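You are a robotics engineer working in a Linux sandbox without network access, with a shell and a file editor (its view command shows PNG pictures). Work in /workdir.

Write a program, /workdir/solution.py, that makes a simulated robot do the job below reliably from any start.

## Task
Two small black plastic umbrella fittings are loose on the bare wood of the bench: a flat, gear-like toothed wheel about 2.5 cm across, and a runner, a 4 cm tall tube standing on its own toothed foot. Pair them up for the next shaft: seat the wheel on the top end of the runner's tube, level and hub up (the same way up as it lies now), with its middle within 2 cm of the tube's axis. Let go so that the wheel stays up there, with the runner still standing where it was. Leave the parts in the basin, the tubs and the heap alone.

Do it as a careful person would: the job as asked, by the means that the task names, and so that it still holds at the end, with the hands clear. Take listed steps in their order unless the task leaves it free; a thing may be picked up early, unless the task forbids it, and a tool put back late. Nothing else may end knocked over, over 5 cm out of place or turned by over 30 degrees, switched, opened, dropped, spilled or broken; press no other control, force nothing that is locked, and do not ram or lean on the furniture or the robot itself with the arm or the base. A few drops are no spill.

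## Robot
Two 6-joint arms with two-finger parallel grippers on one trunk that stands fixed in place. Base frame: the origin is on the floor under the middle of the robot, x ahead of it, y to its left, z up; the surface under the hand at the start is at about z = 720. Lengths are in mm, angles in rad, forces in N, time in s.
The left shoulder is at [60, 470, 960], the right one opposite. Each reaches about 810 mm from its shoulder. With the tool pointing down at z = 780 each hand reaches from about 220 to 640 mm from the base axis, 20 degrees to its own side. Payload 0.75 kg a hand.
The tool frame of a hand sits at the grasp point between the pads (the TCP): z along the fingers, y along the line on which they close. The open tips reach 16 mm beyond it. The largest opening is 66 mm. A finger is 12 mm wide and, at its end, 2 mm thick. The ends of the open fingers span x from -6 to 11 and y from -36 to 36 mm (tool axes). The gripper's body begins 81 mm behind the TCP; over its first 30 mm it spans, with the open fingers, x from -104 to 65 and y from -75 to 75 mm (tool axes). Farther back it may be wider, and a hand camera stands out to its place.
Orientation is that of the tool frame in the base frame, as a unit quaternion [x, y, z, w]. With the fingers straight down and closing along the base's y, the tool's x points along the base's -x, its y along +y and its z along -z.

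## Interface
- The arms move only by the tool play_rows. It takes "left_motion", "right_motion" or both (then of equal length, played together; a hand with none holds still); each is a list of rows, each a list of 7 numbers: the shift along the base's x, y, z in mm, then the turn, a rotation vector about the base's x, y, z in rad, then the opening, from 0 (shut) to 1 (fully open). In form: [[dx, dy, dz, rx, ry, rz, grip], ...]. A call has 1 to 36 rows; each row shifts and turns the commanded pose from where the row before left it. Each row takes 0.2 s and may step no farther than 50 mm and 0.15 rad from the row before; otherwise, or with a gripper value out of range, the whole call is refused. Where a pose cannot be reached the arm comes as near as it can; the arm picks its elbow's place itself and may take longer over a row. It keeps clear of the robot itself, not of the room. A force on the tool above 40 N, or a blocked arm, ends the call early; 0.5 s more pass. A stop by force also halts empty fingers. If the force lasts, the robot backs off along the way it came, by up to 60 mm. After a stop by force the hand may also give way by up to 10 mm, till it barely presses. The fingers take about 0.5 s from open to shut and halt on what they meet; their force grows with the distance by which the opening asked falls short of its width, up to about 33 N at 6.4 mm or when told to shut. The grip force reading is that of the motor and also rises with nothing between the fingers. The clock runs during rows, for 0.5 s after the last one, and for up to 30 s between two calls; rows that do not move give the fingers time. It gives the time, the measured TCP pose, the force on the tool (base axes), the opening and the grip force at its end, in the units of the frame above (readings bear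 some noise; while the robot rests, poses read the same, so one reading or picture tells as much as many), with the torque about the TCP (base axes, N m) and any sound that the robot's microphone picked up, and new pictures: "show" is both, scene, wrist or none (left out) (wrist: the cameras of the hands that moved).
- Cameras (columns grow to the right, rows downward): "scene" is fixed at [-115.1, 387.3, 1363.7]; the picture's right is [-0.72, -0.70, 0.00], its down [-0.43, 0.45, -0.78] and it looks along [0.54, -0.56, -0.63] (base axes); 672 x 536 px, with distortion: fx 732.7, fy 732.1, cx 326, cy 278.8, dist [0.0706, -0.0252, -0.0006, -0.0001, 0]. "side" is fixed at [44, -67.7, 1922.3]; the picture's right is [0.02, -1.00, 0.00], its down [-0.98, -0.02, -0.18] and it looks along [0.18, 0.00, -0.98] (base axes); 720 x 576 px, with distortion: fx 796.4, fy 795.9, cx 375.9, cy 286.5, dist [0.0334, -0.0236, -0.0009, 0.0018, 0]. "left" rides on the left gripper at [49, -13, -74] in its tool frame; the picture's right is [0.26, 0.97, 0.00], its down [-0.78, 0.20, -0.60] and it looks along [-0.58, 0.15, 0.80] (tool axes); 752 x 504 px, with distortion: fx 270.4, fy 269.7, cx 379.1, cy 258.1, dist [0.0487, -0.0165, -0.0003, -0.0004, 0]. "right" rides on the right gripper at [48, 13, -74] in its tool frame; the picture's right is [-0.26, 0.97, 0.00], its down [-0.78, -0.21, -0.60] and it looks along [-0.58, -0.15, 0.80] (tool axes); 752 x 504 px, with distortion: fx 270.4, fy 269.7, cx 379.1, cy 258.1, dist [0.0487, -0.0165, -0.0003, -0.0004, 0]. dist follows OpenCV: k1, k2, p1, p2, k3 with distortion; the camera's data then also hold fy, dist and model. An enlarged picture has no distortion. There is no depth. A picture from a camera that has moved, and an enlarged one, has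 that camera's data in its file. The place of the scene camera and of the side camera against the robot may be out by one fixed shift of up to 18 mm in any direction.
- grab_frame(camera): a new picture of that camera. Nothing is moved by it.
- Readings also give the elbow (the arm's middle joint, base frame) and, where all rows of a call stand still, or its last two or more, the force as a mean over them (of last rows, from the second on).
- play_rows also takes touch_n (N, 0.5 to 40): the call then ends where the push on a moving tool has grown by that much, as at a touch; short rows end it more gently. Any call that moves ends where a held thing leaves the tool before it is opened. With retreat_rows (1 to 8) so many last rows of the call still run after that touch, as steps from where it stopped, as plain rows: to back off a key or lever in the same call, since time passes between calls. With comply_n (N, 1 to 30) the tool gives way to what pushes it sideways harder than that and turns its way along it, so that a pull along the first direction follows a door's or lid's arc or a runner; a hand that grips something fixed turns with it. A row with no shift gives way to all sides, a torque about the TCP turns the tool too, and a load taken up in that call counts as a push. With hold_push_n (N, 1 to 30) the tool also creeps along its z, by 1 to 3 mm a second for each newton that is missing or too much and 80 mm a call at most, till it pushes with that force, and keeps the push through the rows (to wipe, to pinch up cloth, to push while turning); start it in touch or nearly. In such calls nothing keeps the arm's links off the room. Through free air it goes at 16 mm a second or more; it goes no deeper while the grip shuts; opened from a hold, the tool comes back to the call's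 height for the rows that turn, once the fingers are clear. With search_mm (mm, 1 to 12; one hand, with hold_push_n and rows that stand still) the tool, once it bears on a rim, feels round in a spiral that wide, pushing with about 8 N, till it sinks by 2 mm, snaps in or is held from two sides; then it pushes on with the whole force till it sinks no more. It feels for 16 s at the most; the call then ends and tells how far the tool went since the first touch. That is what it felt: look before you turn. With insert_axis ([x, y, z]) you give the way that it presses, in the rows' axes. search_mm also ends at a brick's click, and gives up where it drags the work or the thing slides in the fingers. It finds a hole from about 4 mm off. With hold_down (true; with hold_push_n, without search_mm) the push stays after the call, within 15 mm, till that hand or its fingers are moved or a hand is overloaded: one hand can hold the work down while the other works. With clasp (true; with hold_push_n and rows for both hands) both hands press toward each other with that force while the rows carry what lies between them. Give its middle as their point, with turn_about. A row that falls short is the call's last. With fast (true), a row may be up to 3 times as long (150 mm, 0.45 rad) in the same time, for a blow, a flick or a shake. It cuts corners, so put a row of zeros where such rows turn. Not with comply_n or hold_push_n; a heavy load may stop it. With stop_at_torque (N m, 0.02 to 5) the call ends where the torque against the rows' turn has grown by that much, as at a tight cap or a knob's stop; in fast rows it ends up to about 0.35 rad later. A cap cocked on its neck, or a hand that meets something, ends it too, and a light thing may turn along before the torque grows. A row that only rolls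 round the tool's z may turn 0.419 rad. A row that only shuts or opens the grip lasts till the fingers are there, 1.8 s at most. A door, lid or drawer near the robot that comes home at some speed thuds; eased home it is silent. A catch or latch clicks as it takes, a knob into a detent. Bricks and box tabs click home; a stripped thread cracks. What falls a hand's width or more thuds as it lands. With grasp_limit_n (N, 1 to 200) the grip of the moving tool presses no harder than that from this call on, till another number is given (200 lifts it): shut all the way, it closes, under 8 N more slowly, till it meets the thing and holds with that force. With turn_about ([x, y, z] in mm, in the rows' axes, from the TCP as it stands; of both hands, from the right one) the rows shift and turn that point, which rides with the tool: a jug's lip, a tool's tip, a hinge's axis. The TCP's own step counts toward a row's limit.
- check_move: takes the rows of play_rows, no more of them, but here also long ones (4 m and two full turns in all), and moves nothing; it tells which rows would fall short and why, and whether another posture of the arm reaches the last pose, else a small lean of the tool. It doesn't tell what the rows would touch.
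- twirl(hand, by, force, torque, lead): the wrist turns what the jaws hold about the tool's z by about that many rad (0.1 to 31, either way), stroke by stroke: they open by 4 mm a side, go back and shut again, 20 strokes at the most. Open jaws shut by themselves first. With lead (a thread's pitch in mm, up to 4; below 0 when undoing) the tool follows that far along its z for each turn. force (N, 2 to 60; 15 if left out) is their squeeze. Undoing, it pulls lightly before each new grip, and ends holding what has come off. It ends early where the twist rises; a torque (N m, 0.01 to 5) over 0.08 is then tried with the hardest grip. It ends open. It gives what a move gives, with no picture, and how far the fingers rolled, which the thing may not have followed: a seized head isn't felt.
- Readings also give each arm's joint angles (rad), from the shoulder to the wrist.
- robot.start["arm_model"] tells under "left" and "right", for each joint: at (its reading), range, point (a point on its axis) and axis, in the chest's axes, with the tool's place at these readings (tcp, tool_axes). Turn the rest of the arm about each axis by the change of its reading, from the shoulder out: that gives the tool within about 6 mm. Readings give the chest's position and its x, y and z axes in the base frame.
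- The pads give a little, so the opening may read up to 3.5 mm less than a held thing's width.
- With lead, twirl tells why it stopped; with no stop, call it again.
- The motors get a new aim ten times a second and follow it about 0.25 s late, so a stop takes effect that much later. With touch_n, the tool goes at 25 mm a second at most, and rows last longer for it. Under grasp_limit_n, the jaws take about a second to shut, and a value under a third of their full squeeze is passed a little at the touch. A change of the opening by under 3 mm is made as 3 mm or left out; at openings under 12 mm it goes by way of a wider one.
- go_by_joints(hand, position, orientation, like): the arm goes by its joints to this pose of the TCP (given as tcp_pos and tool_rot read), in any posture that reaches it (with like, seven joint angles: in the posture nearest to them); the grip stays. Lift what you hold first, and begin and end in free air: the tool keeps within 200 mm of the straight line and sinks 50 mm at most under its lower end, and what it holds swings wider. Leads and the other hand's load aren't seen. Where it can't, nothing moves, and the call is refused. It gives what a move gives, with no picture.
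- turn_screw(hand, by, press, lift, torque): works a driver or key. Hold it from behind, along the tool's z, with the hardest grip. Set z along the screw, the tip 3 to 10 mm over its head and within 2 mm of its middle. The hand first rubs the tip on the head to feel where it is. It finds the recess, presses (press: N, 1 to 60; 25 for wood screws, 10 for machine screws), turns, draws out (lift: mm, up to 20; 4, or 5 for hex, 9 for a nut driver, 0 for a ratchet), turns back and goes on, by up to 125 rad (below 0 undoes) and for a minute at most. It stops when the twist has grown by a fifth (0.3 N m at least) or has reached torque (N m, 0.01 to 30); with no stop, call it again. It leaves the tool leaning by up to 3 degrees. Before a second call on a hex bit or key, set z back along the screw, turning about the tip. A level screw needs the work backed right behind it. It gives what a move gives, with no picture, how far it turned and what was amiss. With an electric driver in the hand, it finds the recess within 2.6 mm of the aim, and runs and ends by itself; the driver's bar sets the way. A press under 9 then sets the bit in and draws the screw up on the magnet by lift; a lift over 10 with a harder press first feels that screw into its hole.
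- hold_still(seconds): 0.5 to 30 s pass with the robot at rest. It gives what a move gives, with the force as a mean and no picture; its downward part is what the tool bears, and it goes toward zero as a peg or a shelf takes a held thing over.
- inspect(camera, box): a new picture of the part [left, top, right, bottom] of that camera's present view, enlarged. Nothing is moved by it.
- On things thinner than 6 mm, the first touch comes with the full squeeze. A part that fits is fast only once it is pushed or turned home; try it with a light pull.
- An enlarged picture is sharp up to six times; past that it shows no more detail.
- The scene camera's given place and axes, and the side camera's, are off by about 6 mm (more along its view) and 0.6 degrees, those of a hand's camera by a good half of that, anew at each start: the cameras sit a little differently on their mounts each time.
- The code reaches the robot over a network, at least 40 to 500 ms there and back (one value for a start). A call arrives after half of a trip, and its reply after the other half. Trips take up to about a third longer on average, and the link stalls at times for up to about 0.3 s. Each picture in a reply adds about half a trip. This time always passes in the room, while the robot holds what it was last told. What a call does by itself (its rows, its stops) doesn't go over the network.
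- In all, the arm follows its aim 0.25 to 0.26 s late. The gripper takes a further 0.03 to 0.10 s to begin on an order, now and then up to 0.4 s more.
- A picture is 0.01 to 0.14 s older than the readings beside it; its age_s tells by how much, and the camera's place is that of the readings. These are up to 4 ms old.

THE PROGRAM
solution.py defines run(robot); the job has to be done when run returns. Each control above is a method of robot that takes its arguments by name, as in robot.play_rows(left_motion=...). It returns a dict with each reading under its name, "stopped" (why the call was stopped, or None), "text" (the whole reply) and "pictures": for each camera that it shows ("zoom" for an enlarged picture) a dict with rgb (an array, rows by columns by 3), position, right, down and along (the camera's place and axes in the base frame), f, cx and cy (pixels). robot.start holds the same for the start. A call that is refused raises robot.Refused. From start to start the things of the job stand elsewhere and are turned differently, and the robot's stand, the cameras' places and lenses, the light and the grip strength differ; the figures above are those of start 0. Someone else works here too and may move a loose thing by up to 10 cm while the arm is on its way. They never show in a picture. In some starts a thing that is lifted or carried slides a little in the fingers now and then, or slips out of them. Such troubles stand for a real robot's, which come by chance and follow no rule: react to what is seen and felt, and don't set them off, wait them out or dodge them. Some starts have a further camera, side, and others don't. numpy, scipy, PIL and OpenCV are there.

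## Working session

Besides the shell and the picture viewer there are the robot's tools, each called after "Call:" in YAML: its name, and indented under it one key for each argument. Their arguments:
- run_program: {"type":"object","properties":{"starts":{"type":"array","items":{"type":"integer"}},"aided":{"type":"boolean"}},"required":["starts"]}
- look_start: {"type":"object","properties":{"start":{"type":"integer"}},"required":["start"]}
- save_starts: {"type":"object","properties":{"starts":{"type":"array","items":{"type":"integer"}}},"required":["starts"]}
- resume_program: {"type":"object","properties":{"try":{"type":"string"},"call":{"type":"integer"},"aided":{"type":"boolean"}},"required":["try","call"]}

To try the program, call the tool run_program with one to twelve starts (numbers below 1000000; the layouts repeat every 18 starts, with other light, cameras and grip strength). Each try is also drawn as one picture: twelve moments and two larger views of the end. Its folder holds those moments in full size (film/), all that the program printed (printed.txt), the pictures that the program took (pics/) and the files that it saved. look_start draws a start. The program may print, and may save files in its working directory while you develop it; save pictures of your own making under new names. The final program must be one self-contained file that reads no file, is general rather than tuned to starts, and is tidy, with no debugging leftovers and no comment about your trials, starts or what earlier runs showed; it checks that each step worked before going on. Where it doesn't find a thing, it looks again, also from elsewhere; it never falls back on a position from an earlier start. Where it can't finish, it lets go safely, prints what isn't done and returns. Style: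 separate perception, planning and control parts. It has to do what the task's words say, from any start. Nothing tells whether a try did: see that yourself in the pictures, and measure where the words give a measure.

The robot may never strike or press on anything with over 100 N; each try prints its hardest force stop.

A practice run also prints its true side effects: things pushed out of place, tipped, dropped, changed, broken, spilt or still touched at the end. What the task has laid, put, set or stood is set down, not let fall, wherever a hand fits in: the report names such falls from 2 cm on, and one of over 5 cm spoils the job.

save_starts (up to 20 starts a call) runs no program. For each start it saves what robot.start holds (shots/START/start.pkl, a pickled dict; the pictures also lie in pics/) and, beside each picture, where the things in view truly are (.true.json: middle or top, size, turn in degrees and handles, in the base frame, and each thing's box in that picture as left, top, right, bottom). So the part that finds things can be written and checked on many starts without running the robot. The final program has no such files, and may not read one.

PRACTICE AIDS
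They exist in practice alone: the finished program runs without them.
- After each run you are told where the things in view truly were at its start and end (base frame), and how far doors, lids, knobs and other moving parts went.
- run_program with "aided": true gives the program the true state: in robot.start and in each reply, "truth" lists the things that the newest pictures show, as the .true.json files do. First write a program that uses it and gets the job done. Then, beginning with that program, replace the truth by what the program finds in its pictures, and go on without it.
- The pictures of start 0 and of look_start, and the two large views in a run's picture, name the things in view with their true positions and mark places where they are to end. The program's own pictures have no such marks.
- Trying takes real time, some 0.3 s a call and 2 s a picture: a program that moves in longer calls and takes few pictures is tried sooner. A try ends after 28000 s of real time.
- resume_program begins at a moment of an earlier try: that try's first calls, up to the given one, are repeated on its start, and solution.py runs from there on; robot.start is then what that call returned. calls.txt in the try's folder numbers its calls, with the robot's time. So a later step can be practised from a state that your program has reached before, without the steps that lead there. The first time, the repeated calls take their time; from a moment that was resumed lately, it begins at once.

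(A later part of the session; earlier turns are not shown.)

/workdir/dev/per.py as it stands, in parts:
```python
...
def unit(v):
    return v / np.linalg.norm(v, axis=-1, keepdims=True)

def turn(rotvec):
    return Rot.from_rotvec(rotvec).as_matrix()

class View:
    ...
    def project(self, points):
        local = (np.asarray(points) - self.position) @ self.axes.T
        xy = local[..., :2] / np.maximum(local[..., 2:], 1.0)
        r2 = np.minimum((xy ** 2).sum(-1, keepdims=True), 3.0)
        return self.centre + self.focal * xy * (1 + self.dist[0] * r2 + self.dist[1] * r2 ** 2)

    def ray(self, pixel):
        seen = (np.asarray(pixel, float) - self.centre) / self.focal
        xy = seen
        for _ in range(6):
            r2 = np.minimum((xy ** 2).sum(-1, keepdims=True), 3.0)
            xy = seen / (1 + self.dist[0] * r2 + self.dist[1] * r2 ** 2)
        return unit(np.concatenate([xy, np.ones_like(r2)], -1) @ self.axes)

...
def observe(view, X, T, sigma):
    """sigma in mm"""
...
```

```bash
cd /workdir; cat > dev/fing.py <<'EOF'
exec(open('dev/per.py').read())
import glob
def tv(pic,tcp,rot):
    v=View(pic); R=Rot.from_quat(rot).as_matrix(); v.position=R.T@(v.position-tcp); v.axes=v.axes@R; return v
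G=[]
for f in sorted(glob.glob('runs/007_*/probe.pkl')):
    o=pickle.load(open(f,'rb'))
    for ii in ((4,5,6),(8,9,10)): G.append([(tv(o[i]['zoom'],o[i]['tcp'],o[i]['rot']),o[i]['w']) for i in ii])
for i in range(18):
    s=pickle.load(open(f'shots/{i}/start.pkl','rb'))
    for h in ('left','right'): G.append([(tv(s['pictures'][h],s[h+'_tcp_pos'],s[h+'_tool_rot']),s[h+'_gripper_width'])])
def model(p,w):
    xf,xb,dl,mb,mf,my,th=p; P=[];T=[]
    for s in (-1,1):
        y=s*(w/2+dl); F=np.array([xf,y,16]); B=np.array([xb,y,16]); O=F+[0,s*th,0]
        for a,b in ((F,B),(B,B+25*np.array([mb,0,-1])),(O,O+25*np.array([mf,s*my,-1]))):
            P.append(a+(b-a)*((np.arange(20)+.5)/20)[:,None]); T.append(np.tile(unit(b-a),(20,1)))
    return np.vstack(P),np.vstack(T)
par=np.array([6.7,-3.4,0.0,-0.14,0.26,0.3,1.5])
poses=[np.zeros(6) for g in G]
def place(ps,P): return P@turn(ps[3:]).T+ps[:3]
for g,ps in zip(G,poses):
    best=-1; v,w=g[0]; P,T=model(par,w)
    for d in [np.array([a,b,0]) for a in np.arange(-8,8.1,2) for b in np.arange(-8,8.1,2)]:
        c=observe(v,P+d,T,1.0)[3].mean()
        if c>best: best=c; ps[:3]=d
for it,sig in enumerate([1.5]*6+[0.8]*8+[0.4]*8+[0.2]*10):
    n=len(par); H=np.eye(n)*1; gg=np.zeros(n); cs=[]
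    for gi,(g,ps) in enumerate(zip(G,poses)):
      for rep in range(2):
        A=[];B=[];Y=[]
        for v,w in g:
            P,T=model(par,w); X=place(ps,P); px,nn,shift,conf,scale=observe(v,X,T,sig)
            dX=np.stack([((v.project(X+0.05*e)-px)*nn).sum(1)/0.05 for e in np.eye(3)],1)/scale
            ww=np.sqrt(conf)[:,None]*(1 if gi<6 else 0.3)
            A.append(np.c_[dX,np.cross(X,dX)]*ww); B.append(np.stack([((model(par+1e-3*e,w)[0]-P)*dX).sum(1)/1e-3 for e in np.eye(n)],1)*ww); Y.append(shift/scale*ww[:,0])
        pr=np.diag([0.02,0.02,0.02,30,30,30])*(1 if sig<1 else 3)
        A=np.vstack(A+[pr]);B=np.vstack(B+[np.zeros((6,n))]);Y=np.concatenate(Y+[-pr@ps])
        ps+=np.linalg.lstsq(A,Y,rcond=None)[0]
      Q=np.linalg.qr(A)[0]; B-=Q@(Q.T@B); Y-=Q@(Q.T@Y); H+=B.T@B; gg+=B.T@Y; cs.append(conf.mean())
    if it>2: par+=np.linalg.solve(H,gg)
print(np.round(par,3).tolist())
for ps,c in list(zip(poses,cs))[:6]: print(ps[:3],np.degrees(ps[3:]),round(c,2))
Z=np.array(poses[6:]); print(Z[::2,:3].mean(0),Z[1::2,:3].mean(0),Z[:,:3].std(0),np.abs(Z[:,:3]).max(0),np.round(cs[6:],2))
for a,i in enumerate((13,4,8)): print(Z[2*i,:3],Z[2*i+1,:3])
ims=[]
for gi,k in ((0,0),(3,2)):
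    v,w=G[gi][k]; im=(255*(v.rgb[:,:,::-1]/255.)**0.6).astype(np.uint8).copy()
    for p in v.project(place(poses[gi],model(par,w)[0])): cv2.circle(im,tuple(np.round(p*16).astype(int).tolist()),16,(0,255,0),-1,cv2.LINE_AA,4)
    ims.append(im[:500])
cv2.imwrite('dev/a.png',np.hstack(ims))
EOF
python3 dev/fing.py
```

```text
[7.074, -2.901, 0.095, -0.167, 0.203, 0.438, 1.13]
[-0.45 -2.54  0.15] [-0.43 -0.22 -0.  ] 0.46
[ 4.53 -2.1  -1.99] [-0.73  0.1  -0.31] 0.51
[-2.89 -0.06 -2.77] [-0.22  0.03 -0.  ] 0.49
[ 2.42 -1.02 -1.96] [-0.46  0.27 -0.53] 0.39
[-0.03 -1.64  1.24] [-0.07 -0.06  0.18] 0.45
[1.22 1.68 1.93] [-0.74 -0.3  -0.31] 0.47
[ 1.1  -0.58 -1.17] [1.46 0.16 0.78] [3.13 2.65 3.59] [8.51 7.58 7.35] [0.66 0.66 0.63 0.67 0.7  0.66 0.71 0.67 0.68 0.67 0.7  0.68 0.68 0.71 0.7  0.63 0.72 0.71 0.72 0.7  0.6  0.68 0.65 0.72 0.72 0.73 0.69 0.68 0.68 0.7  0.75 0.7  0.65 0.68 0.61 0.67]
[ 0.82 -1.61 -0.59] [ 4.26 -1.5  -1.97]
[-1.63 -0.03 -3.61] [ 2.45 -0.53 -2.21]
[-1.51 -1.42  0.62] [0.98 2.15 1.78]
```

View /workdir/dev/a.png

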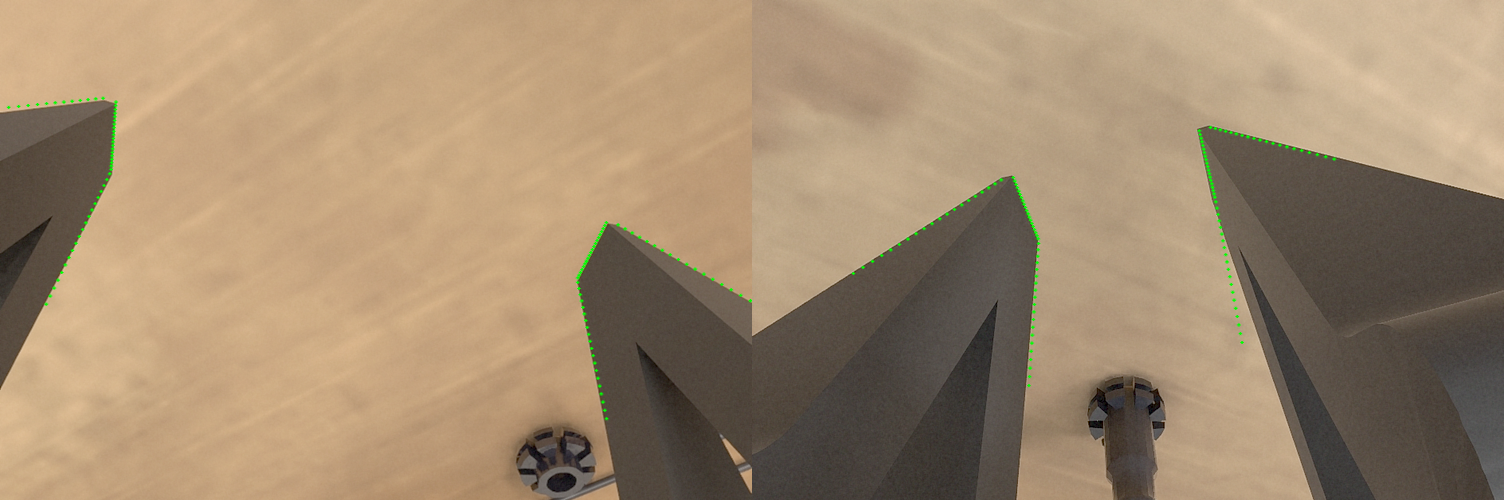

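```bash
cd /workdir; sed -i 's/xf,xb,dl,mb,mf,my,th=p/xf,xb,dl,mb,mf,my,th,by,zb,yb=p/; s/B=np.array(\[xb,y,16\])/B=np.array([xb,y+s*yb,zb])/; s/np.array(\[mb,0,-1\])/np.array([mb,s*by,-1])/; s/^par=np.array.*/par=np.array([6.0,-4,0.0,-0.25,0.26,0.4,1.3,0.06,16,0])/' dev/fing.py; python3 dev/fing.py
```

```text
[6.606, -2.93, -0.001, -0.385, 0.196, 0.457, 1.805, 0.111, 15.429, -0.169]
[-0.12 -2.5  -0.22] [-0.21 -0.22 -0.22] 0.66
[ 4.93 -2.13 -2.39] [-1.05  0.23 -0.4 ] 0.69
[-2.55 -0.04 -3.16] [ 0.01  0.2  -0.08] 0.72
[ 2.81 -1.1  -2.34] [-0.81  0.41 -0.66] 0.62
[ 0.3  -1.62  0.94] [0.07 0.02 0.08] 0.58
[1.61 1.72 1.53] [-0.78 -0.22 -0.26] 0.68
[ 1.54 -0.43 -1.47] [1.9  0.01 0.49] [3.16 2.64 3.59] [9.02 7.47 7.65] [0.75 0.75 0.73 0.76 0.79 0.73 0.8  0.76 0.77 0.78 0.79 0.79 0.78 0.8  0.78 0.69 0.79 0.79 0.78 0.78 0.67 0.78 0.72 0.79 0.79 0.81 0.76 0.79 0.77 0.79 0.81 0.77 0.74 0.76 0.69 0.74]
[ 1.23 -1.45 -0.87] [ 4.74 -1.64 -2.29]
[-1.23  0.1  -3.91] [ 2.88 -0.68 -2.52]
[-1.11 -1.28  0.36] [1.42 2.02 1.49]
```

View /workdir/dev/a.png

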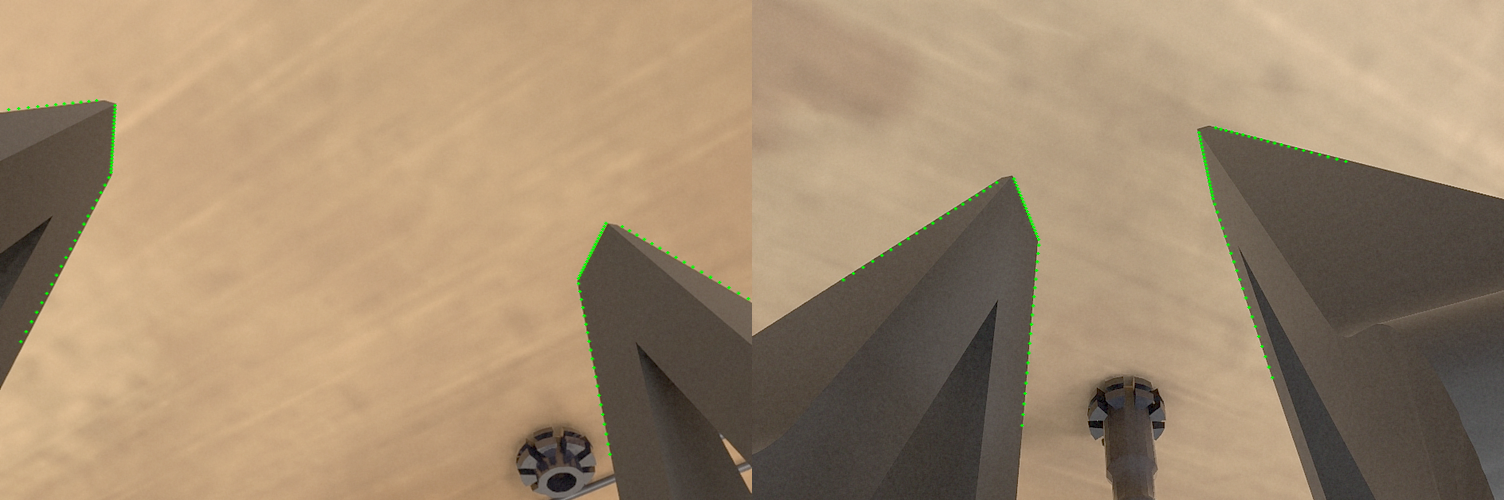

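```bash
cd /workdir; python3 - <<'EOF'
s=open('dev/fing.py').read()
s=s.replace("    xf,xb,dl,mb,mf,my,th,by,zb,yb=p; P=[];T=[]\n    for s in (-1,1):\n","    P=[];T=[]\n    for s in (-1,1):\n        xf,xb,dl,mb,mf,my,th,by,zb,yb=p[:10]+s*p[10:]*[1,1,0,1,1,1,1,1,1,1]\n")
s=s.replace("par=np.array([6.0,-4,0.0,-0.25,0.26,0.4,1.3,0.06,16,0])","par=np.array([7.0,-3,0.0,-0.25,0.22,0.44,1.5,0.06,16,0]+[0]*10)")
s=s.replace("H=np.eye(n)*1;","H=np.eye(n)*0.3;").replace("[0.4]*8+[0.2]*10","[0.5]*14+[0.2]*10")
s=s.replace("print(np.round(par,3).tolist())","print(np.round(par[:10],3).tolist(),np.round(par[10:],3).tolist(),sep='\\n')")
open('dev/fing.py','w').write(s)
EOF
python3 dev/fing.py
```

```text
[7.899, -1.679, -0.002, -0.385, 0.194, 0.463, 1.731, 0.111, 15.469, -0.155]
[-0.02, 0.269, 0.0, -0.012, -0.002, 0.009, -0.092, 0.009, -0.625, -0.18]
[-1.46 -2.45 -0.05] [-0.19 -0.2  -0.21] 0.67
[ 3.75 -2.08 -2.61] [-1.05  0.23 -0.42] 0.71
[-3.9   0.   -2.97] [ 0.03  0.2  -0.08] 0.68
[ 1.65 -1.03 -2.56] [-0.79  0.4  -0.63] 0.66
[-1.01 -1.6   1.05] [0.07 0.01 0.08] 0.61
[0.4  1.74 1.38] [-0.81 -0.22 -0.3 ] 0.7
[ 0.22 -0.45 -1.33] [ 0.69 -0.02  0.34] [3.16 2.64 3.56] [7.7  7.51 7.53] [0.75 0.74 0.72 0.76 0.79 0.72 0.8  0.76 0.77 0.78 0.79 0.79 0.78 0.8  0.78 0.69 0.79 0.79 0.78 0.78 0.67 0.78 0.72 0.79 0.79 0.8  0.76 0.79 0.77 0.78 0.81 0.76 0.75 0.76 0.69 0.74]
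[-0.09 -1.48 -0.74] [ 3.53 -1.69 -2.45]
[-2.57  0.11 -3.73] [ 1.67 -0.7  -2.69]
[-2.42 -1.32  0.45] [0.2  1.98 1.37]
```

View /workdir/dev/a.png

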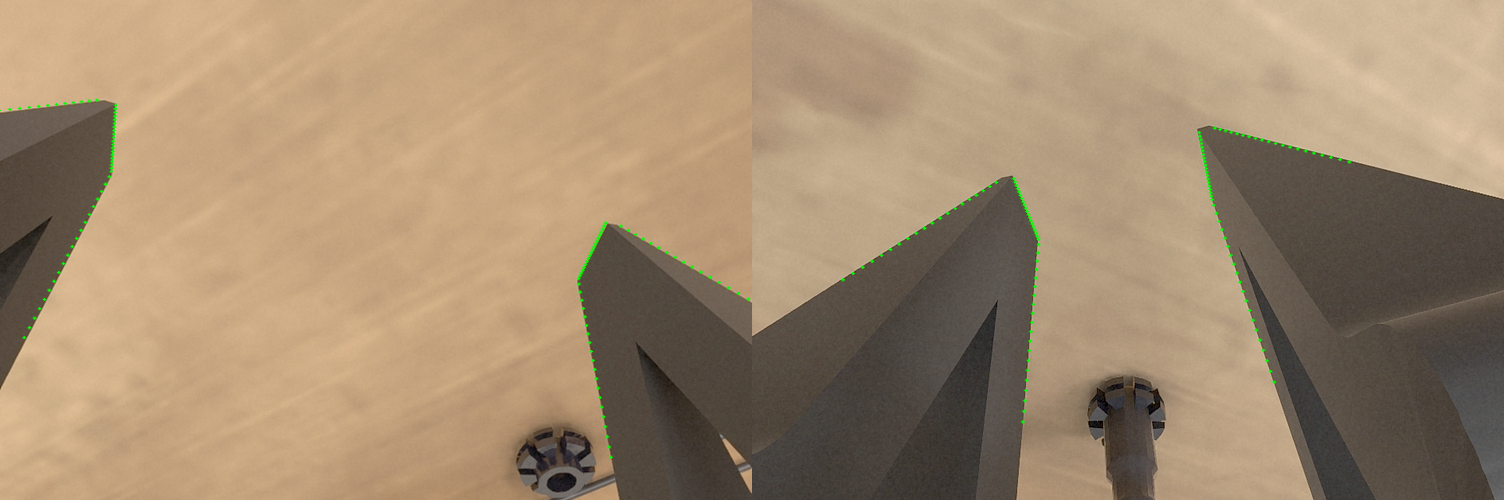

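```bash
cd /workdir; cat > dev/plat.py <<'EOF'
exec(open('dev/per.py').read())
# platform front edge: lines in several fixed views, intersected in the x-z plane
def line(i,cam,px,sc=1):
    v=View(pickle.load(open(f'shots/{i}/start.pkl','rb'))['pictures'][cam]); d=v.ray(np.array(px)*sc); return v.position[[0,2]],unit(d[[0,2]])
def meet(L):
    A=np.zeros((2,2));g=np.zeros(2)
    for p,d in L: M=np.eye(2)-np.outer(d,d); A+=M; g+=M@p
    return np.linalg.solve(A,g)
top=[line(0,'scene',(420,368)),line(0,'side',(360,331)),line(1,'scene',(330,252)),line(4,'scene',(330,151)),line(8,'scene',(330,214))]
print(meet(top)); x=meet(top)[0]
for p,d in [line(1,'scene',(330,298)),line(4,'scene',(330,197)),line(8,'scene',(330,262))]: print(p+d*(x-p[0])/d[0])
EOF
python3 dev/plat.py; cat runs/003_start6/calls.txt | head -9 | cut -c1-200; python3 -c "
import pickle
o=pickle.load(open('/workdir/runs/003_start6/probe.pkl','rb')); print(list(o[5].keys()), o[5]['text'])"
```

```text
[174.98 850.11]
[174.98 788.37]
[174.98 788.34]
[174.98 782.74]
1 0.1 s inspect
2 0.2 s inspect
3 0.4 s inspect
4 0.5 s inspect
5 2.8 s play_rows
6 3.8 s play_rows
7 4.0 s inspect
8 4.8 s play_rows
9 5.7 s play_rows
['stopped', 'text', '4.20 times; it has an f, cx and cy of its own', 'truth', 'pictures'] 4.20 times; it has an f, cx and cy of its own
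```

```bash
mkdir -p /workdir/src; cd /workdir/src; cat > a_head.py <<'EOF'
"""Seat the toothed wheel, level and hub up, on the top end of the runner's tube.

The fixed cameras tell roughly where the two fittings are. From there on the
working hand steers by its own camera: edge models of its fingers, the wheel
and the runner are fitted to enlarged pictures, which gives their relative
places however far the arm's own readings are out.

Lengths are in mm and angles in rad.
"""

from dataclasses import dataclass

import cv2
import numpy as np
from scipy.spatial.transform import Rotation

BENCH_Z = 720.0
WORK_AREA = ((180.0, 720.0), (-440.0, 440.0))
SIDES = {"left": 1.0, "right": -1.0}
UP = np.array([0.0, 0.0, 1.0])


# ---------------------------------------------------------------------------
# Geometry
# ---------------------------------------------------------------------------

def unit(vectors):
    return vectors / (np.linalg.norm(vectors, axis=-1, keepdims=True) + 1e-12)


def turn(rotation_vector):
    return cv2.Rodrigues(np.asarray(rotation_vector, float))[0]


def turn_vector(rotation):
    return Rotation.from_matrix(rotation).as_rotvec()


def lean(axis):
    """The angle between an axis and straight up."""
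    return float(np.arccos(np.clip(axis[2], -1.0, 1.0)))


def righting(axis):
    """The smallest rotation that turns an axis straight up."""
    return turn(unit(np.cross(axis, UP)) * lean(axis))


def ring(radius, z, angles):
    return np.c_[radius * np.cos(angles), radius * np.sin(angles), np.full(len(angles), z)]


def full_circle(count):
    return np.linspace(0.0, 2 * np.pi, count, endpoint=False)


def line_samples(start, end, count):
    """Evenly spread points on a line, and the line's direction at each."""
    shares = (np.arange(count) + 0.5) / count
    return start + np.outer(shares, end - start), np.tile(unit(end - start), (count, 1))


def stacked(samples):
    return tuple(np.vstack(column) for column in zip(*samples))


class Pose:
    """A rigid placement."""

    def __init__(self, position, rotation=None):
        self.position = np.array(position, float)
        self.rotation = np.eye(3) if rotation is None else np.array(rotation, float)

    def __matmul__(self, other):
        return Pose(self.apply(other.position), self.rotation @ other.rotation)

    @property
    def axis(self):
        return self.rotation[:, 2]

    def apply(self, points):
        return self.position + np.asarray(points) @ self.rotation.T

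    def inverse(self):
        return Pose(-self.rotation.T @ self.position, self.rotation.T)

    def shifted(self, shift):
        return Pose(self.position + shift, self.rotation)

    def turned(self, rotation, pivot):
        """This pose, rotated about a point given in its own frame."""
        new = rotation @ self.rotation
        return Pose(self.apply(pivot) - new @ pivot, new)

    def way_to(self, other, max_shift, max_turn):
        """Poses along the straight way to another one, in steps within the limits."""
        shift = other.position - self.position
        swing = turn_vector(other.rotation @ self.rotation.T)
        count = int(np.ceil(max(np.linalg.norm(shift) / max_shift, np.linalg.norm(swing) / max_turn, 1.0)))
        return [Pose(self.position + shift * k / count, turn(swing * k / count) @ self.rotation)
                for k in range(1, count + 1)]


EOF
cat > b_perception.py <<'EOF'
# ---------------------------------------------------------------------------
# Perception: cameras, models of the things, and fitting one to the other
# ---------------------------------------------------------------------------

class View:
    """A picture with the camera that took it."""

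    def __init__(self, rgb, pose, focal, centre, radial=(0.0, 0.0)):
        self.rgb, self.pose = rgb, pose
        self.focal, self.centre, self.radial = np.array(focal, float), np.array(centre, float), radial
        self.size = np.array(rgb.shape[1::-1])
        self.hidden = np.zeros(rgb.shape[:2], np.uint8)
        self._gradients = {}

    @classmethod
    def of(cls, picture):
        axes = np.array([picture[name] for name in ("right", "down", "along")], float).T
        pose = Pose(picture["position"], Rotation.from_matrix(axes).as_matrix())
        focal = (picture["f"], picture.get("fy", picture["f"]))
        radial = (0.0, 0.0) if picture.get("dist") is None else tuple(picture["dist"][:2])
        return cls(picture["rgb"], pose, focal, (picture["cx"], picture["cy"]), radial)

    def reduced(self, factor):
        resize = dict(dsize=None, fx=factor, fy=factor, interpolation=cv2.INTER_AREA)
        view = View(cv2.resize(self.rgb, **resize), self.pose, self.focal * factor,
                    (self.centre + 0.5) * factor - 0.5, self.radial)
        view.hidden = cv2.resize(self.hidden, **resize)
        return view

    def depth(self, points):
        return (np.asarray(points) - self.pose.position) @ self.pose.axis

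    def scale(self, point):
        """Pixels per mm at a point."""
        return self.focal[0] / max(self.depth(point), 20.0)

    def _stretch(self, xy):
        r2 = np.minimum((xy ** 2).sum(-1, keepdims=True), 3.0)
        return 1 + self.radial[0] * r2 + self.radial[1] * r2 ** 2

    def project(self, points):
        local = (np.asarray(points) - self.pose.position) @ self.pose.rotation
        xy = local[..., :2] / np.maximum(local[..., 2:], 5.0)
        return self.centre + self.focal * xy * self._stretch(xy)

    def ray(self, pixel):
        xy = seen = (np.asarray(pixel, float) - self.centre) / self.focal
        for _ in range(6):
            xy = seen / self._stretch(xy)
        return unit(self.pose.rotation @ np.append(xy, 1.0))

    def slide_to_level(self, point, z):
        """The point at height z that looks the same from here as the given one."""
        ray = point - self.pose.position
        return self.pose.position + ray * (z - self.pose.position[2]) / min(ray[2], -1.0)

    def sample(self, image, pixels):
        """An image's values at a 2-D array of pixels; zero outside it."""
        pixels = pixels.astype(np.float32)
        return cv2.remap(image, pixels[..., 0], pixels[..., 1], cv2.INTER_LINEAR)

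    def shows(self, points):
        """Which points are inside the picture and not behind something known."""
        pixels = self.project(points)
        inside = np.all((pixels > 2) & (pixels < self.size - 3), axis=-1)
        column, row = np.moveaxis(np.clip(pixels, 0, self.size - 1).astype(int), -1, 0)
        return inside & (self.hidden[row, column] == 0)

    def silhouette(self, solids):
        """How much of each pixel the convex solids (given by their corners) cover."""
        mask = np.zeros(self.rgb.shape[:2], np.uint8)
        for corners in solids:
            hull = cv2.convexHull(np.round(self.project(corners) * 16).astype(np.int32))
            cv2.fillConvexPoly(mask, hull, 255, cv2.LINE_AA, 4)
        return mask

    def hide(self, solids):
        """Mark what the solids cover, with a small margin, as not to be looked at."""
        size = 2 * int(np.ceil(0.6 * self.scale(solids[0][0]))) + 1
        self.hidden |= cv2.dilate(self.silhouette(solids), np.ones((size, size), np.uint8))

    def woodness(self):
        """High on the bright, warm wood and low on black plastic, even where that gleams."""
        red, blue = self.rgb[..., 0].astype(np.float32), self.rgb[..., 2].astype(np.float32)
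        return np.maximum(red - blue, 0.0) + 0.25 * red

    def edge_strength(self, pixels, normals, offsets, blur):
        """The contrast across each normal, at the given offsets along it."""
        if blur not in self._gradients:
            tone = np.log(cv2.GaussianBlur(self.rgb[..., ::2].astype(np.float32), (0, 0), blur) + 20.0)
            slopes = [cv2.Sobel(tone, cv2.CV_32F, 1, 0), cv2.Sobel(tone, cv2.CV_32F, 0, 1)]
            self._gradients[blur] = np.dstack(slopes) * blur / 8
        slope = self.sample(self._gradients[blur], pixels[:, None] + normals[:, None] * offsets[:, None])
        nx, ny = normals[:, None, :1], normals[:, None, 1:]
        across = np.linalg.norm(slope[..., :2] * nx + slope[..., 2:] * ny, axis=-1)
        along = np.linalg.norm(slope[..., :2] * ny - slope[..., 2:] * nx, axis=-1)
        return np.maximum(across - along - 0.005, 0.0)


class Fitting:
    """A bored body of revolution with eight grooved teeth; its origin is under its middle.

    body and tooth are profiles of (radius, height), from the bottom up.
    """

    PITCH = np.pi / 4
    SIGHT_STEPS = np.r_[0.4:6.0:0.4, 6.0:46.0:1.0]

    def __init__(self, name, bore, slot, body, tooth):
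        self.name, self.bore, self.slot = name, bore, slot
        self.body, self.tooth = np.array(body, float), np.array(tooth, float)
        self.height, self.radius = self.body[-1, 1], self.tooth[:, 0].max()
        self.middle = UP * self.height / 2
        angles = full_circle(56)
        rims = [(ring(r, z, angles), ring(1.0, 0.0, angles + np.pi / 2))
                for r, z in (*self.body, (bore, 0.0), (bore, self.height))]
        points, directions = self._tooth_edges()
        spins = [turn(UP * angle) for angle in full_circle(8)]
        self._fixed_edges = stacked(rims + [(points @ spin.T, directions @ spin.T) for spin in spins])

    def _tooth_edges(self):
        samples = []
        for r, z in self.tooth[1:]:
            flank = np.arcsin(self.slot / 2 / r)
            angles = flank + (self.PITCH - 2 * flank) * np.linspace(0.08, 0.92, 7)
            samples.append((ring(r, z, angles), ring(1.0, 0.0, angles + np.pi / 2)))
        for y in (-self.slot / 2, self.slot / 2):
            corners = np.array([(np.sqrt(r * r - y * y), y, z) for r, z in self.tooth])
            for k in range(len(corners) - 1):
                samples.append(line_samples(corners[k], corners[k + 1], 5 if k in (0, len(corners) - 2) else 2))
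        return stacked(samples)

    def _contour_edges(self, eye):
        """The lines along which the round body turns away from the eye."""
        samples = []
        for (r0, z0), (r1, z1) in zip(self.body, self.body[1:]):
            cosine = (r0 + (r1 - r0) / (z1 - z0) * (eye[2] - z0)) / (np.hypot(eye[0], eye[1]) + 1e-6)
            if abs(cosine) < 1:
                angles = np.arctan2(eye[1], eye[0]) + np.array([-1, 1]) * np.arccos(cosine)
                for start, end in zip(ring(r0, z0, angles), ring(r1, z1, angles)):
                    samples.append(line_samples(start, end, int(np.ceil(1.2 * (z1 - z0)))))
        return samples

    def _contains(self, points, margin=0.15):
        x, y, z = np.moveaxis(points, -1, 0)
        r = np.hypot(x, y)
        off_slot = r * np.abs(np.sin((np.arctan2(y, x) + self.PITCH / 2) % self.PITCH - self.PITCH / 2))
        body = np.interp(z, self.body[:, 1], self.body[:, 0])
        tooth = np.minimum(*(np.interp(z + dz, self.tooth[:, 1], self.tooth[:, 0], left=0, right=0)
                             for dz in (-margin, margin)))
        reach = np.where(off_slot > self.slot / 2 + margin, np.maximum(body, tooth), body)
        return (z > margin) & (z < self.height - margin) & (r > self.bore + margin) & (r < reach - margin)

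    def edges(self, eye):
        """Points on the edges that can be seen from the eye, and the edges' directions."""
        points, directions = stacked([self._fixed_edges] + self._contour_edges(eye))
        sight_lines = points[:, None] + unit(eye - points)[:, None] * self.SIGHT_STEPS[:, None]
        seen = ~self._contains(sight_lines).any(axis=1)
        return points[seen], directions[seen]

    def solids(self, pose):
        angles = full_circle(20)
        pieces = [*zip(self.body, self.body[1:]), ((0.96 * self.radius, self.tooth[0, 1]),
                                                   (0.96 * self.radius, self.tooth[-2, 1]))]
        return [pose.apply(np.vstack([ring(*lower, angles), ring(*upper, angles)])) for lower, upper in pieces]


WHEEL = Fitting(
    "wheel", bore=4.58, slot=3.08,
    body=[(7.09, 0.0), (7.09, 12.9)],
    tooth=[(7.09, 0.65), (11.9, 0.66), (11.9, 2.42), (7.5, 2.43),
           (7.5, 4.65), (11.9, 4.66), (11.9, 7.86), (7.09, 8.3)])
RUNNER = Fitting(
    "runner", bore=4.53, slot=3.04,
    body=[(7.02, 0.0), (7.02, 27.36), (5.53, 30.92), (5.53, 39.35), (7.02, 41.63), (6.68, 43.45)],
    tooth=[(7.02, 0.76), (11.28, 0.77), (11.28, 3.61), (7.3, 3.62),
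           (7.3, 5.86), (11.28, 5.87), (11.28, 8.86), (7.02, 9.28)])


class Fingers:
    """The two wedge-shaped fingers at some opening, in the tool's frame."""

    middle = np.array([3.1, 0.0, 16.0])
    HALF_TIP = 4.8

    def __init__(self, opening):
        self.opening = opening

    def section(self, side, back):
        """A finger's corners this far behind its end: inner rear, inner front, outer front, outer rear."""
        rear = self.middle[0] - self.HALF_TIP - 0.385 * back
        front = self.middle[0] + self.HALF_TIP + 0.194 * back
        inner = side * (self.opening / 2 + 0.111 * back)
        outer = side * (self.opening / 2 + min(1.73 + 0.463 * back, 30.0))
        z = self.middle[2] - back
        return np.array([(rear, inner, z), (front, inner, z), (front, outer, z), (rear, outer, z)])

    def edges(self, eye):
        samples = []
        for side in (-1, 1):
            end, base = self.section(side, 0.0), self.section(side, 18.0)
            samples += [line_samples(a, b, 30) for a, b in ((end[0], end[1]), (end[0], base[0]), (end[2], base[2]))]
        return stacked(samples)

    def solids(self, pose):
        return [pose.apply(np.vstack([self.section(side, 0.0), self.section(side, 55.0)])) for side in (-1, 1)]


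@dataclass
class Fit:
    """A model's pose in a view, and how well its edges lie on the picture's (0 to 1)."""
    pose: Pose
    quality: float


def placed_edges(view, model, pose):
    points, directions = model.edges(pose.inverse().apply(view.pose.position))
    shown = view.shows(pose.apply(points))
    return points[shown], directions[shown]


def match_edges(view, points, directions, spread):
    """Look for the picture's edge beside each model point, within about spread mm.

    Gives the points' pixels, the normals there, how many mm along the normal
    the edge lies, and a weight from 0 to 1.
    """
    scale = view.scale(points.mean(axis=0))
    pixels = view.project(points)
    tangents = (view.project(points + 0.2 * directions) - pixels) / (0.2 * scale)
    normals = unit(tangents[:, ::-1] * (1, -1))
    width = max(spread * scale, 1.2)
    offsets = np.linspace(-2.5, 2.5, 21) * width
    strength = view.edge_strength(pixels, normals, offsets, 1.2 if width < 5 else 2.4)
    votes = strength ** 2 * np.exp(-0.5 * (offsets / width) ** 2)
    shifts = votes @ offsets / (votes.sum(axis=1) + 1e-9)
    peak = np.sqrt(votes.max(axis=1))
    length = np.minimum(np.linalg.norm(tangents, axis=1), 1.0)
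    return pixels, normals, shifts / scale, length * peak / (peak + 0.04) / (1 + (shifts / width) ** 2)


def edge_support(view, edges, pose, spread):
    points, directions = edges
    return match_edges(view, pose.apply(points), directions @ pose.rotation.T, spread)[3].mean()


def fit_edges(view, model, guess, lean_doubt, spreads=(0.8, 0.5, 0.3, 0.2, 0.12)):
    """Move a model until its edges lie on the picture's; its axis is held to the guess within lean_doubt."""
    pose = guess
    for spread in spreads:
        points, directions = placed_edges(view, model, pose)
        if len(points) < 60:
            return Fit(guess, 0.0)
        for _ in range(5):
            placed, middle = pose.apply(points), pose.apply(model.middle)
            pixels, normals, shifts, weights = match_edges(view, placed, directions @ pose.rotation.T, spread)
            by_shift = np.stack([((view.project(placed + 0.05 * e) - pixels) * normals).sum(axis=1)
                                 for e in np.eye(3)], axis=1) / (0.05 * view.scale(middle))
            jacobian = np.c_[by_shift, np.cross(placed - middle, by_shift)]
            weighted = jacobian * weights[:, None] / (4 * spread) ** 2
            normal = weighted.T @ jacobian + np.diag([1e-3] * 3 + [1.0] * 3)
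            pull = weighted.T @ shifts
            normal[3:, 3:] += (np.eye(3) - np.outer(pose.axis, pose.axis)) / lean_doubt ** 2
            pull[3:] += np.cross(pose.axis, guess.axis) / lean_doubt ** 2
            step = 1.4 * np.linalg.solve(normal, pull)
            pose = pose.turned(turn(step[3:]), model.middle).shifted(step[:3])
    return Fit(pose, float(weights.mean()))


def best_spin(view, fitting, pose):
    """The pose, turned about its own axis so that the teeth match the picture."""
    def support(option):
        edges = placed_edges(view, fitting, option)
        return edge_support(view, edges, option, 0.4) if len(edges[0]) else 0.0

    spins = np.linspace(0.0, fitting.PITCH, 9, endpoint=False)
    return max((pose @ Pose((0, 0, 0), turn(UP * spin)) for spin in spins), key=support)


def best_shifts(view, model, pose, reach, count):
    """The few poses, shifted across the line of sight by up to reach, that edges support best."""
    edges = placed_edges(view, model, pose)
    if not len(edges[0]):
        return [pose]
    across, steps = view.pose.rotation[:, :2], np.arange(-reach, reach + 0.1, 1.5)
    options = [pose.shifted(across @ (a, b)) for a in steps for b in steps]
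    return sorted(options, key=lambda option: -edge_support(view, edges, option, 0.8))[:count]


def match_outline(view, fitting, guess, reach, depth_factors):
    """Slide a fitting's dark outline over the wood around a guess; the quality is the correlation."""
    middle = guess.apply(fitting.middle)
    small = view.reduced(min(1.0, 2.0 / view.scale(middle)))
    wood, valid = small.woodness(), (small.hidden == 0).astype(np.float32)
    best = Fit(guess, 0.0)
    for factor in depth_factors:
        centre = small.pose.position + (middle - small.pose.position) * factor
        pixel, scale = small.project(centre), small.scale(centre)
        side = 2 * int(45 * scale)
        stencil = View(np.zeros((side, side, 3), np.uint8), small.pose, small.focal,
                       small.centre + side // 2 - pixel, small.radial)
        outline = stencil.silhouette(fitting.solids(guess.shifted(centre - middle)))
        size = 2 * int(np.ceil(4 * scale)) + 1
        window = cv2.dilate(outline, cv2.getStructuringElement(cv2.MORPH_ELLIPSE, (size, size))) > 0
        window, bright = window.astype(np.float32), 1 - outline.astype(np.float32) / 255
        span = int(reach * scale)
        grid = np.arange(side + 2 * span) - span - side // 2
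        patch = pixel + np.stack(np.meshgrid(grid, grid), axis=-1)
        tone, seen = small.sample(wood, patch), small.sample(valid, patch)

        def mean(image, template):
            return cv2.matchTemplate(image * seen, template * window, cv2.TM_CCORR) / area

        area = cv2.matchTemplate(seen, window, cv2.TM_CCORR) + 1e-3
        m_tone, m_bright = mean(tone, 1.0), mean(1.0, bright)
        variance = (mean(tone ** 2, 1.0) - m_tone ** 2 + 25.0) * (mean(1.0, bright ** 2) - m_bright ** 2 + 0.005)
        score = (mean(tone, bright) - m_tone * m_bright) / np.sqrt(np.maximum(variance, 1e-3))
        score *= np.minimum(area / (0.6 * window.sum()), 1.0)
        _, quality, _, corner = cv2.minMaxLoc(score)
        if quality > best.quality:
            ray = small.ray(pixel + np.array(corner) - span)
            found = small.pose.position + ray * small.depth(centre) / (ray @ small.pose.axis)
            best = Fit(guess.shifted(found - middle), quality)
    return best


def find_fitting(view, fitting, guess, reach, lean_doubt):
    """Fit a fitting that lies on the wood within reach of a guess, at any spin."""
    rough = match_outline(view, fitting, guess, reach, (0.8, 0.87, 0.93, 1.0, 1.07, 1.15, 1.25))
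    if rough.quality < 0.4:
        return Fit(guess, 0.0)
    rough = match_outline(view, fitting, rough.pose, 4.0, (0.95, 0.975, 1.0, 1.025, 1.05))
    return fit_edges(view, fitting, best_spin(view, fitting, rough.pose), lean_doubt)


class BenchMap:
    """A view of the bench, laid flat: 1 on bare wood, less on anything else."""

    CELL = 2.0

    def __init__(self, view, z):
        xs, ys = (np.arange(low - 40, high + 40, self.CELL) for low, high in WORK_AREA)
        self.points = np.stack(np.meshgrid(xs, ys, [z], indexing="ij"), axis=-1)[:, :, 0]
        self.seen = view.shows(self.points)
        wood = view.sample(view.woodness(), view.project(self.points))
        self.wood = wood / (np.percentile(wood[self.seen], 80) + 1.0) if self.seen.any() else wood

    def _mean(self, image, inner, outer):
        grid = np.arange(-np.ceil(outer / self.CELL), np.ceil(outer / self.CELL) + 1) * self.CELL
        radius = np.hypot(*np.meshgrid(grid, grid))
        kernel = ((radius >= inner) & (radius <= outer)).astype(np.float32)
        return cv2.filter2D(image.astype(np.float32), -1, kernel / kernel.sum(), borderType=cv2.BORDER_CONSTANT)

    def dark_spots(self, count):
        """Places where something black of the fittings' size lies with bare wood around it."""
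        around = self._mean(self.wood * self.seen, 16, 28) / np.maximum(self._mean(self.seen, 16, 28), 0.5)
        contrast = np.where(self.seen, np.minimum(around, 1.0) - self._mean(self.wood, 0, 9), 0.0).astype(np.float32)
        peaks = (contrast == cv2.dilate(contrast, np.ones((11, 11), np.uint8))) & (contrast > 0.2) & (around > 0.4)
        return self.points[peaks][np.argsort(-contrast[peaks])[:count]]

    def bare_places(self, radius):
        """Places with nothing but wood within the radius."""
        return self.points[self._mean((self.wood > 0.5) & self.seen, 0, radius) > 0.998]


def likely_places(view, fitting, depth_factors):
    """Places on the bench where the view seems to show this fitting, the likeliest first."""
    fits = []
    for spot in BenchMap(view, BENCH_Z + 5).dark_spots(14):
        fit = match_outline(view, fitting, Pose((spot[0], spot[1], BENCH_Z)), 12.0, depth_factors)
        if fit.quality > 0.55:
            fits.append(fit)
    places = []
    for fit in sorted(fits, key=lambda fit: -fit.quality):
        place = view.slide_to_level(fit.pose.position, BENCH_Z)
        if all(np.linalg.norm(place - other) > 10 for other in places):
            places.append(place)
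    return places


def clutter_around(view, fitting, pose):
    """Offsets from a fitting to the spots of the bench close by that aren't bare wood."""
    offsets = np.vstack([ring(radius, 0.0, full_circle(72)) for radius in np.arange(15.0, 31.0, 1.5)])
    pixels = view.project(pose.position + offsets)[None]
    wood = view.sample(cv2.blur(view.woodness(), (3, 3)), pixels)[0]
    own = view.sample(cv2.dilate(view.silhouette(fitting.solids(pose)), np.ones((9, 9), np.uint8)), pixels)[0]
    free = view.shows(pose.position + offsets) & (own == 0)
    return offsets[free & (wood < 0.45 * np.percentile(wood, 70))]


EOF
cd /workdir; cat > dev/t_det.py <<'EOF'
import pickle,json,time,sys
exec(open('src/a_head.py').read()+open('src/b_perception.py').read())
np.set_printoptions(precision=1,suppress=True,linewidth=200)
_mo=match_outline
for i in map(int,sys.argv[1:]):
    s=pickle.load(open(f'shots/{i}/start.pkl','rb'))
    th=json.load(open(f'shots/{i}/pics/000_scene.true.json'))['things']
    T={'wheel':[t for t in th if 'notch' in t['name']][0]['centre'],'runner':[t for t in th if 'runner' in t['name']][0]['centre']}
    line=f'{i:3d}'; t0=time.time()
    for cam in ['scene','side']:
        if cam not in s['pictures']: continue
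        v=View.of(s['pictures'][cam])
        for f in (WHEEL,RUNNER):
            pl=likely_places(v,f,(1.0,)); o='runner' if f is WHEEL else 'wheel'
            d=[np.linalg.norm((p-T[f.name])[:2]) for p in pl]; d2=[np.linalg.norm((p-T[o])[:2]) for p in pl]
            q=[match_outline(v,f,Pose(p),3,(1,)).quality for p in pl]
            line+=f' | {cam[:2]} {f.name[0]} '+' '.join(('[%.0f]'%a if a<30 else 'o' if b<40 else 'x')+'%.2f'%c for a,b,c in zip(d,d2,q))
    print(line,'%.1fs'%(time.time()-t0))
EOF
python3 dev/t_det.py $(seq 0 17)
```

```text
  0 | sc w o0.78 [3]0.63 x0.56 | sc r [4]0.91 | si w [3]0.90 o0.88 x0.80 x0.78 x0.63 x0.61 x0.61 | si r [5]0.89 o0.87 x0.77 x0.71 x0.62 x0.58 0.6s
  1 | sc w [15]0.92 o0.79 | sc r [16]0.89 o0.58 | si w [12]0.92 o0.84 x0.55 | si r [13]0.90 o0.86 x0.61 0.6s
  2 | sc w [6]0.92 o0.77 | sc r [5]0.87 o0.56 | si w [2]0.92 o0.72 x0.57 x0.56 x0.55 | si r [1]0.89 o0.77 x0.60 0.5s
  3 | sc w [20]0.92 o0.77 x0.55 | sc r [15]0.85 | si w [8]0.92 o0.78 x0.65 x0.55 | si r [7]0.81 o0.76 x0.66 0.6s
  4 | sc w [7]0.91 o0.81 | sc r [7]0.88 o0.63 | si w [11]0.91 o0.82 x0.59 | si r [11]0.91 o0.73 x0.62 x0.55 0.5s
  5 | sc w [7]0.92 o0.77 | sc r [4]0.89 o0.69 | si w [6]0.92 o0.73 | si r [8]0.90 o0.73 x0.60 0.6s
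  6 | sc w [5]0.90 o0.79 | sc r [5]0.88 o0.64 | si w [7]0.92 o0.71 | si r [6]0.89 o0.75 x0.55 0.5s
  7 | sc w [4]0.89 o0.78 x0.57 | sc r [3]0.88 o0.59 | si w [4]0.91 o0.81 x0.79 x0.65 | si r [5]0.89 o0.83 x0.80 x0.55 0.5s
  8 | sc w [16]0.91 o0.79 | sc r [17]0.88 o0.60 | si w [7]0.91 o0.70 | si r [6]0.90 o0.63 0.5s
  9 | sc w [16]0.90 o0.81 x0.57 | sc r [6]0.87 | si w [10]0.90 o0.82 x0.57 | si r [4]0.88 o0.81 0.5s
 10 | sc w [16]0.93 o0.78 x0.58 | sc r [16]0.89 o0.60 | si w [6]0.91 o0.86 x0.79 x0.78 x0.62 x0.61 | si r [7]0.89 o0.84 x0.75 x0.73 x0.61 x0.60 x0.56 0.4s
 11 | sc w [8]0.90 o0.77 x0.55 | sc r [13]0.90 o0.55 | si w [9]0.89 o0.84 x0.74 | si r [11]0.87 o0.72 x0.56 0.5s
 12 | sc w [5]0.90 o0.78 | sc r [9]0.88 o0.60 | si w [2]0.91 o0.87 x0.74 x0.72 | si r o0.89 [4]0.88 x0.71 x0.70 0.4s
 13 | sc w [14]0.91 o0.76 | sc r [12]0.87 | si w [5]0.90 o0.77 x0.64 | si r [4]0.91 o0.76 x0.64 x0.58 0.6s
 14 | sc w [10]0.91 o0.78 | sc r [11]0.87 o0.61 x0.59 x0.58 | si w [6]0.91 o0.72 x0.63 | si r [6]0.90 x0.67 o0.65 0.4s
 15 | sc w [21]0.83 o0.78 x0.56 | sc r [19]0.82 | si w [9]0.91 x0.76 x0.74 o0.69 x0.58 | si r [9]0.90 o0.69 x0.69 x0.59 x0.58 0.6s
 16 | sc w [6]0.91 o0.81 x0.59 | sc r [7]0.86 x0.62 x0.60 o0.58 x0.55 | si w [5]0.87 o0.82 x0.62 x0.55 | si r [5]0.88 o0.80 x0.59 0.4s
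 17 | sc w [12]0.92 o0.80 x0.56 | sc r [19]0.92 o0.58 | si w [15]0.91 o0.75 x0.75 x0.75 x0.63 | si r [17]0.90 o0.83 x0.73 x0.64 x0.58 0.5s
```

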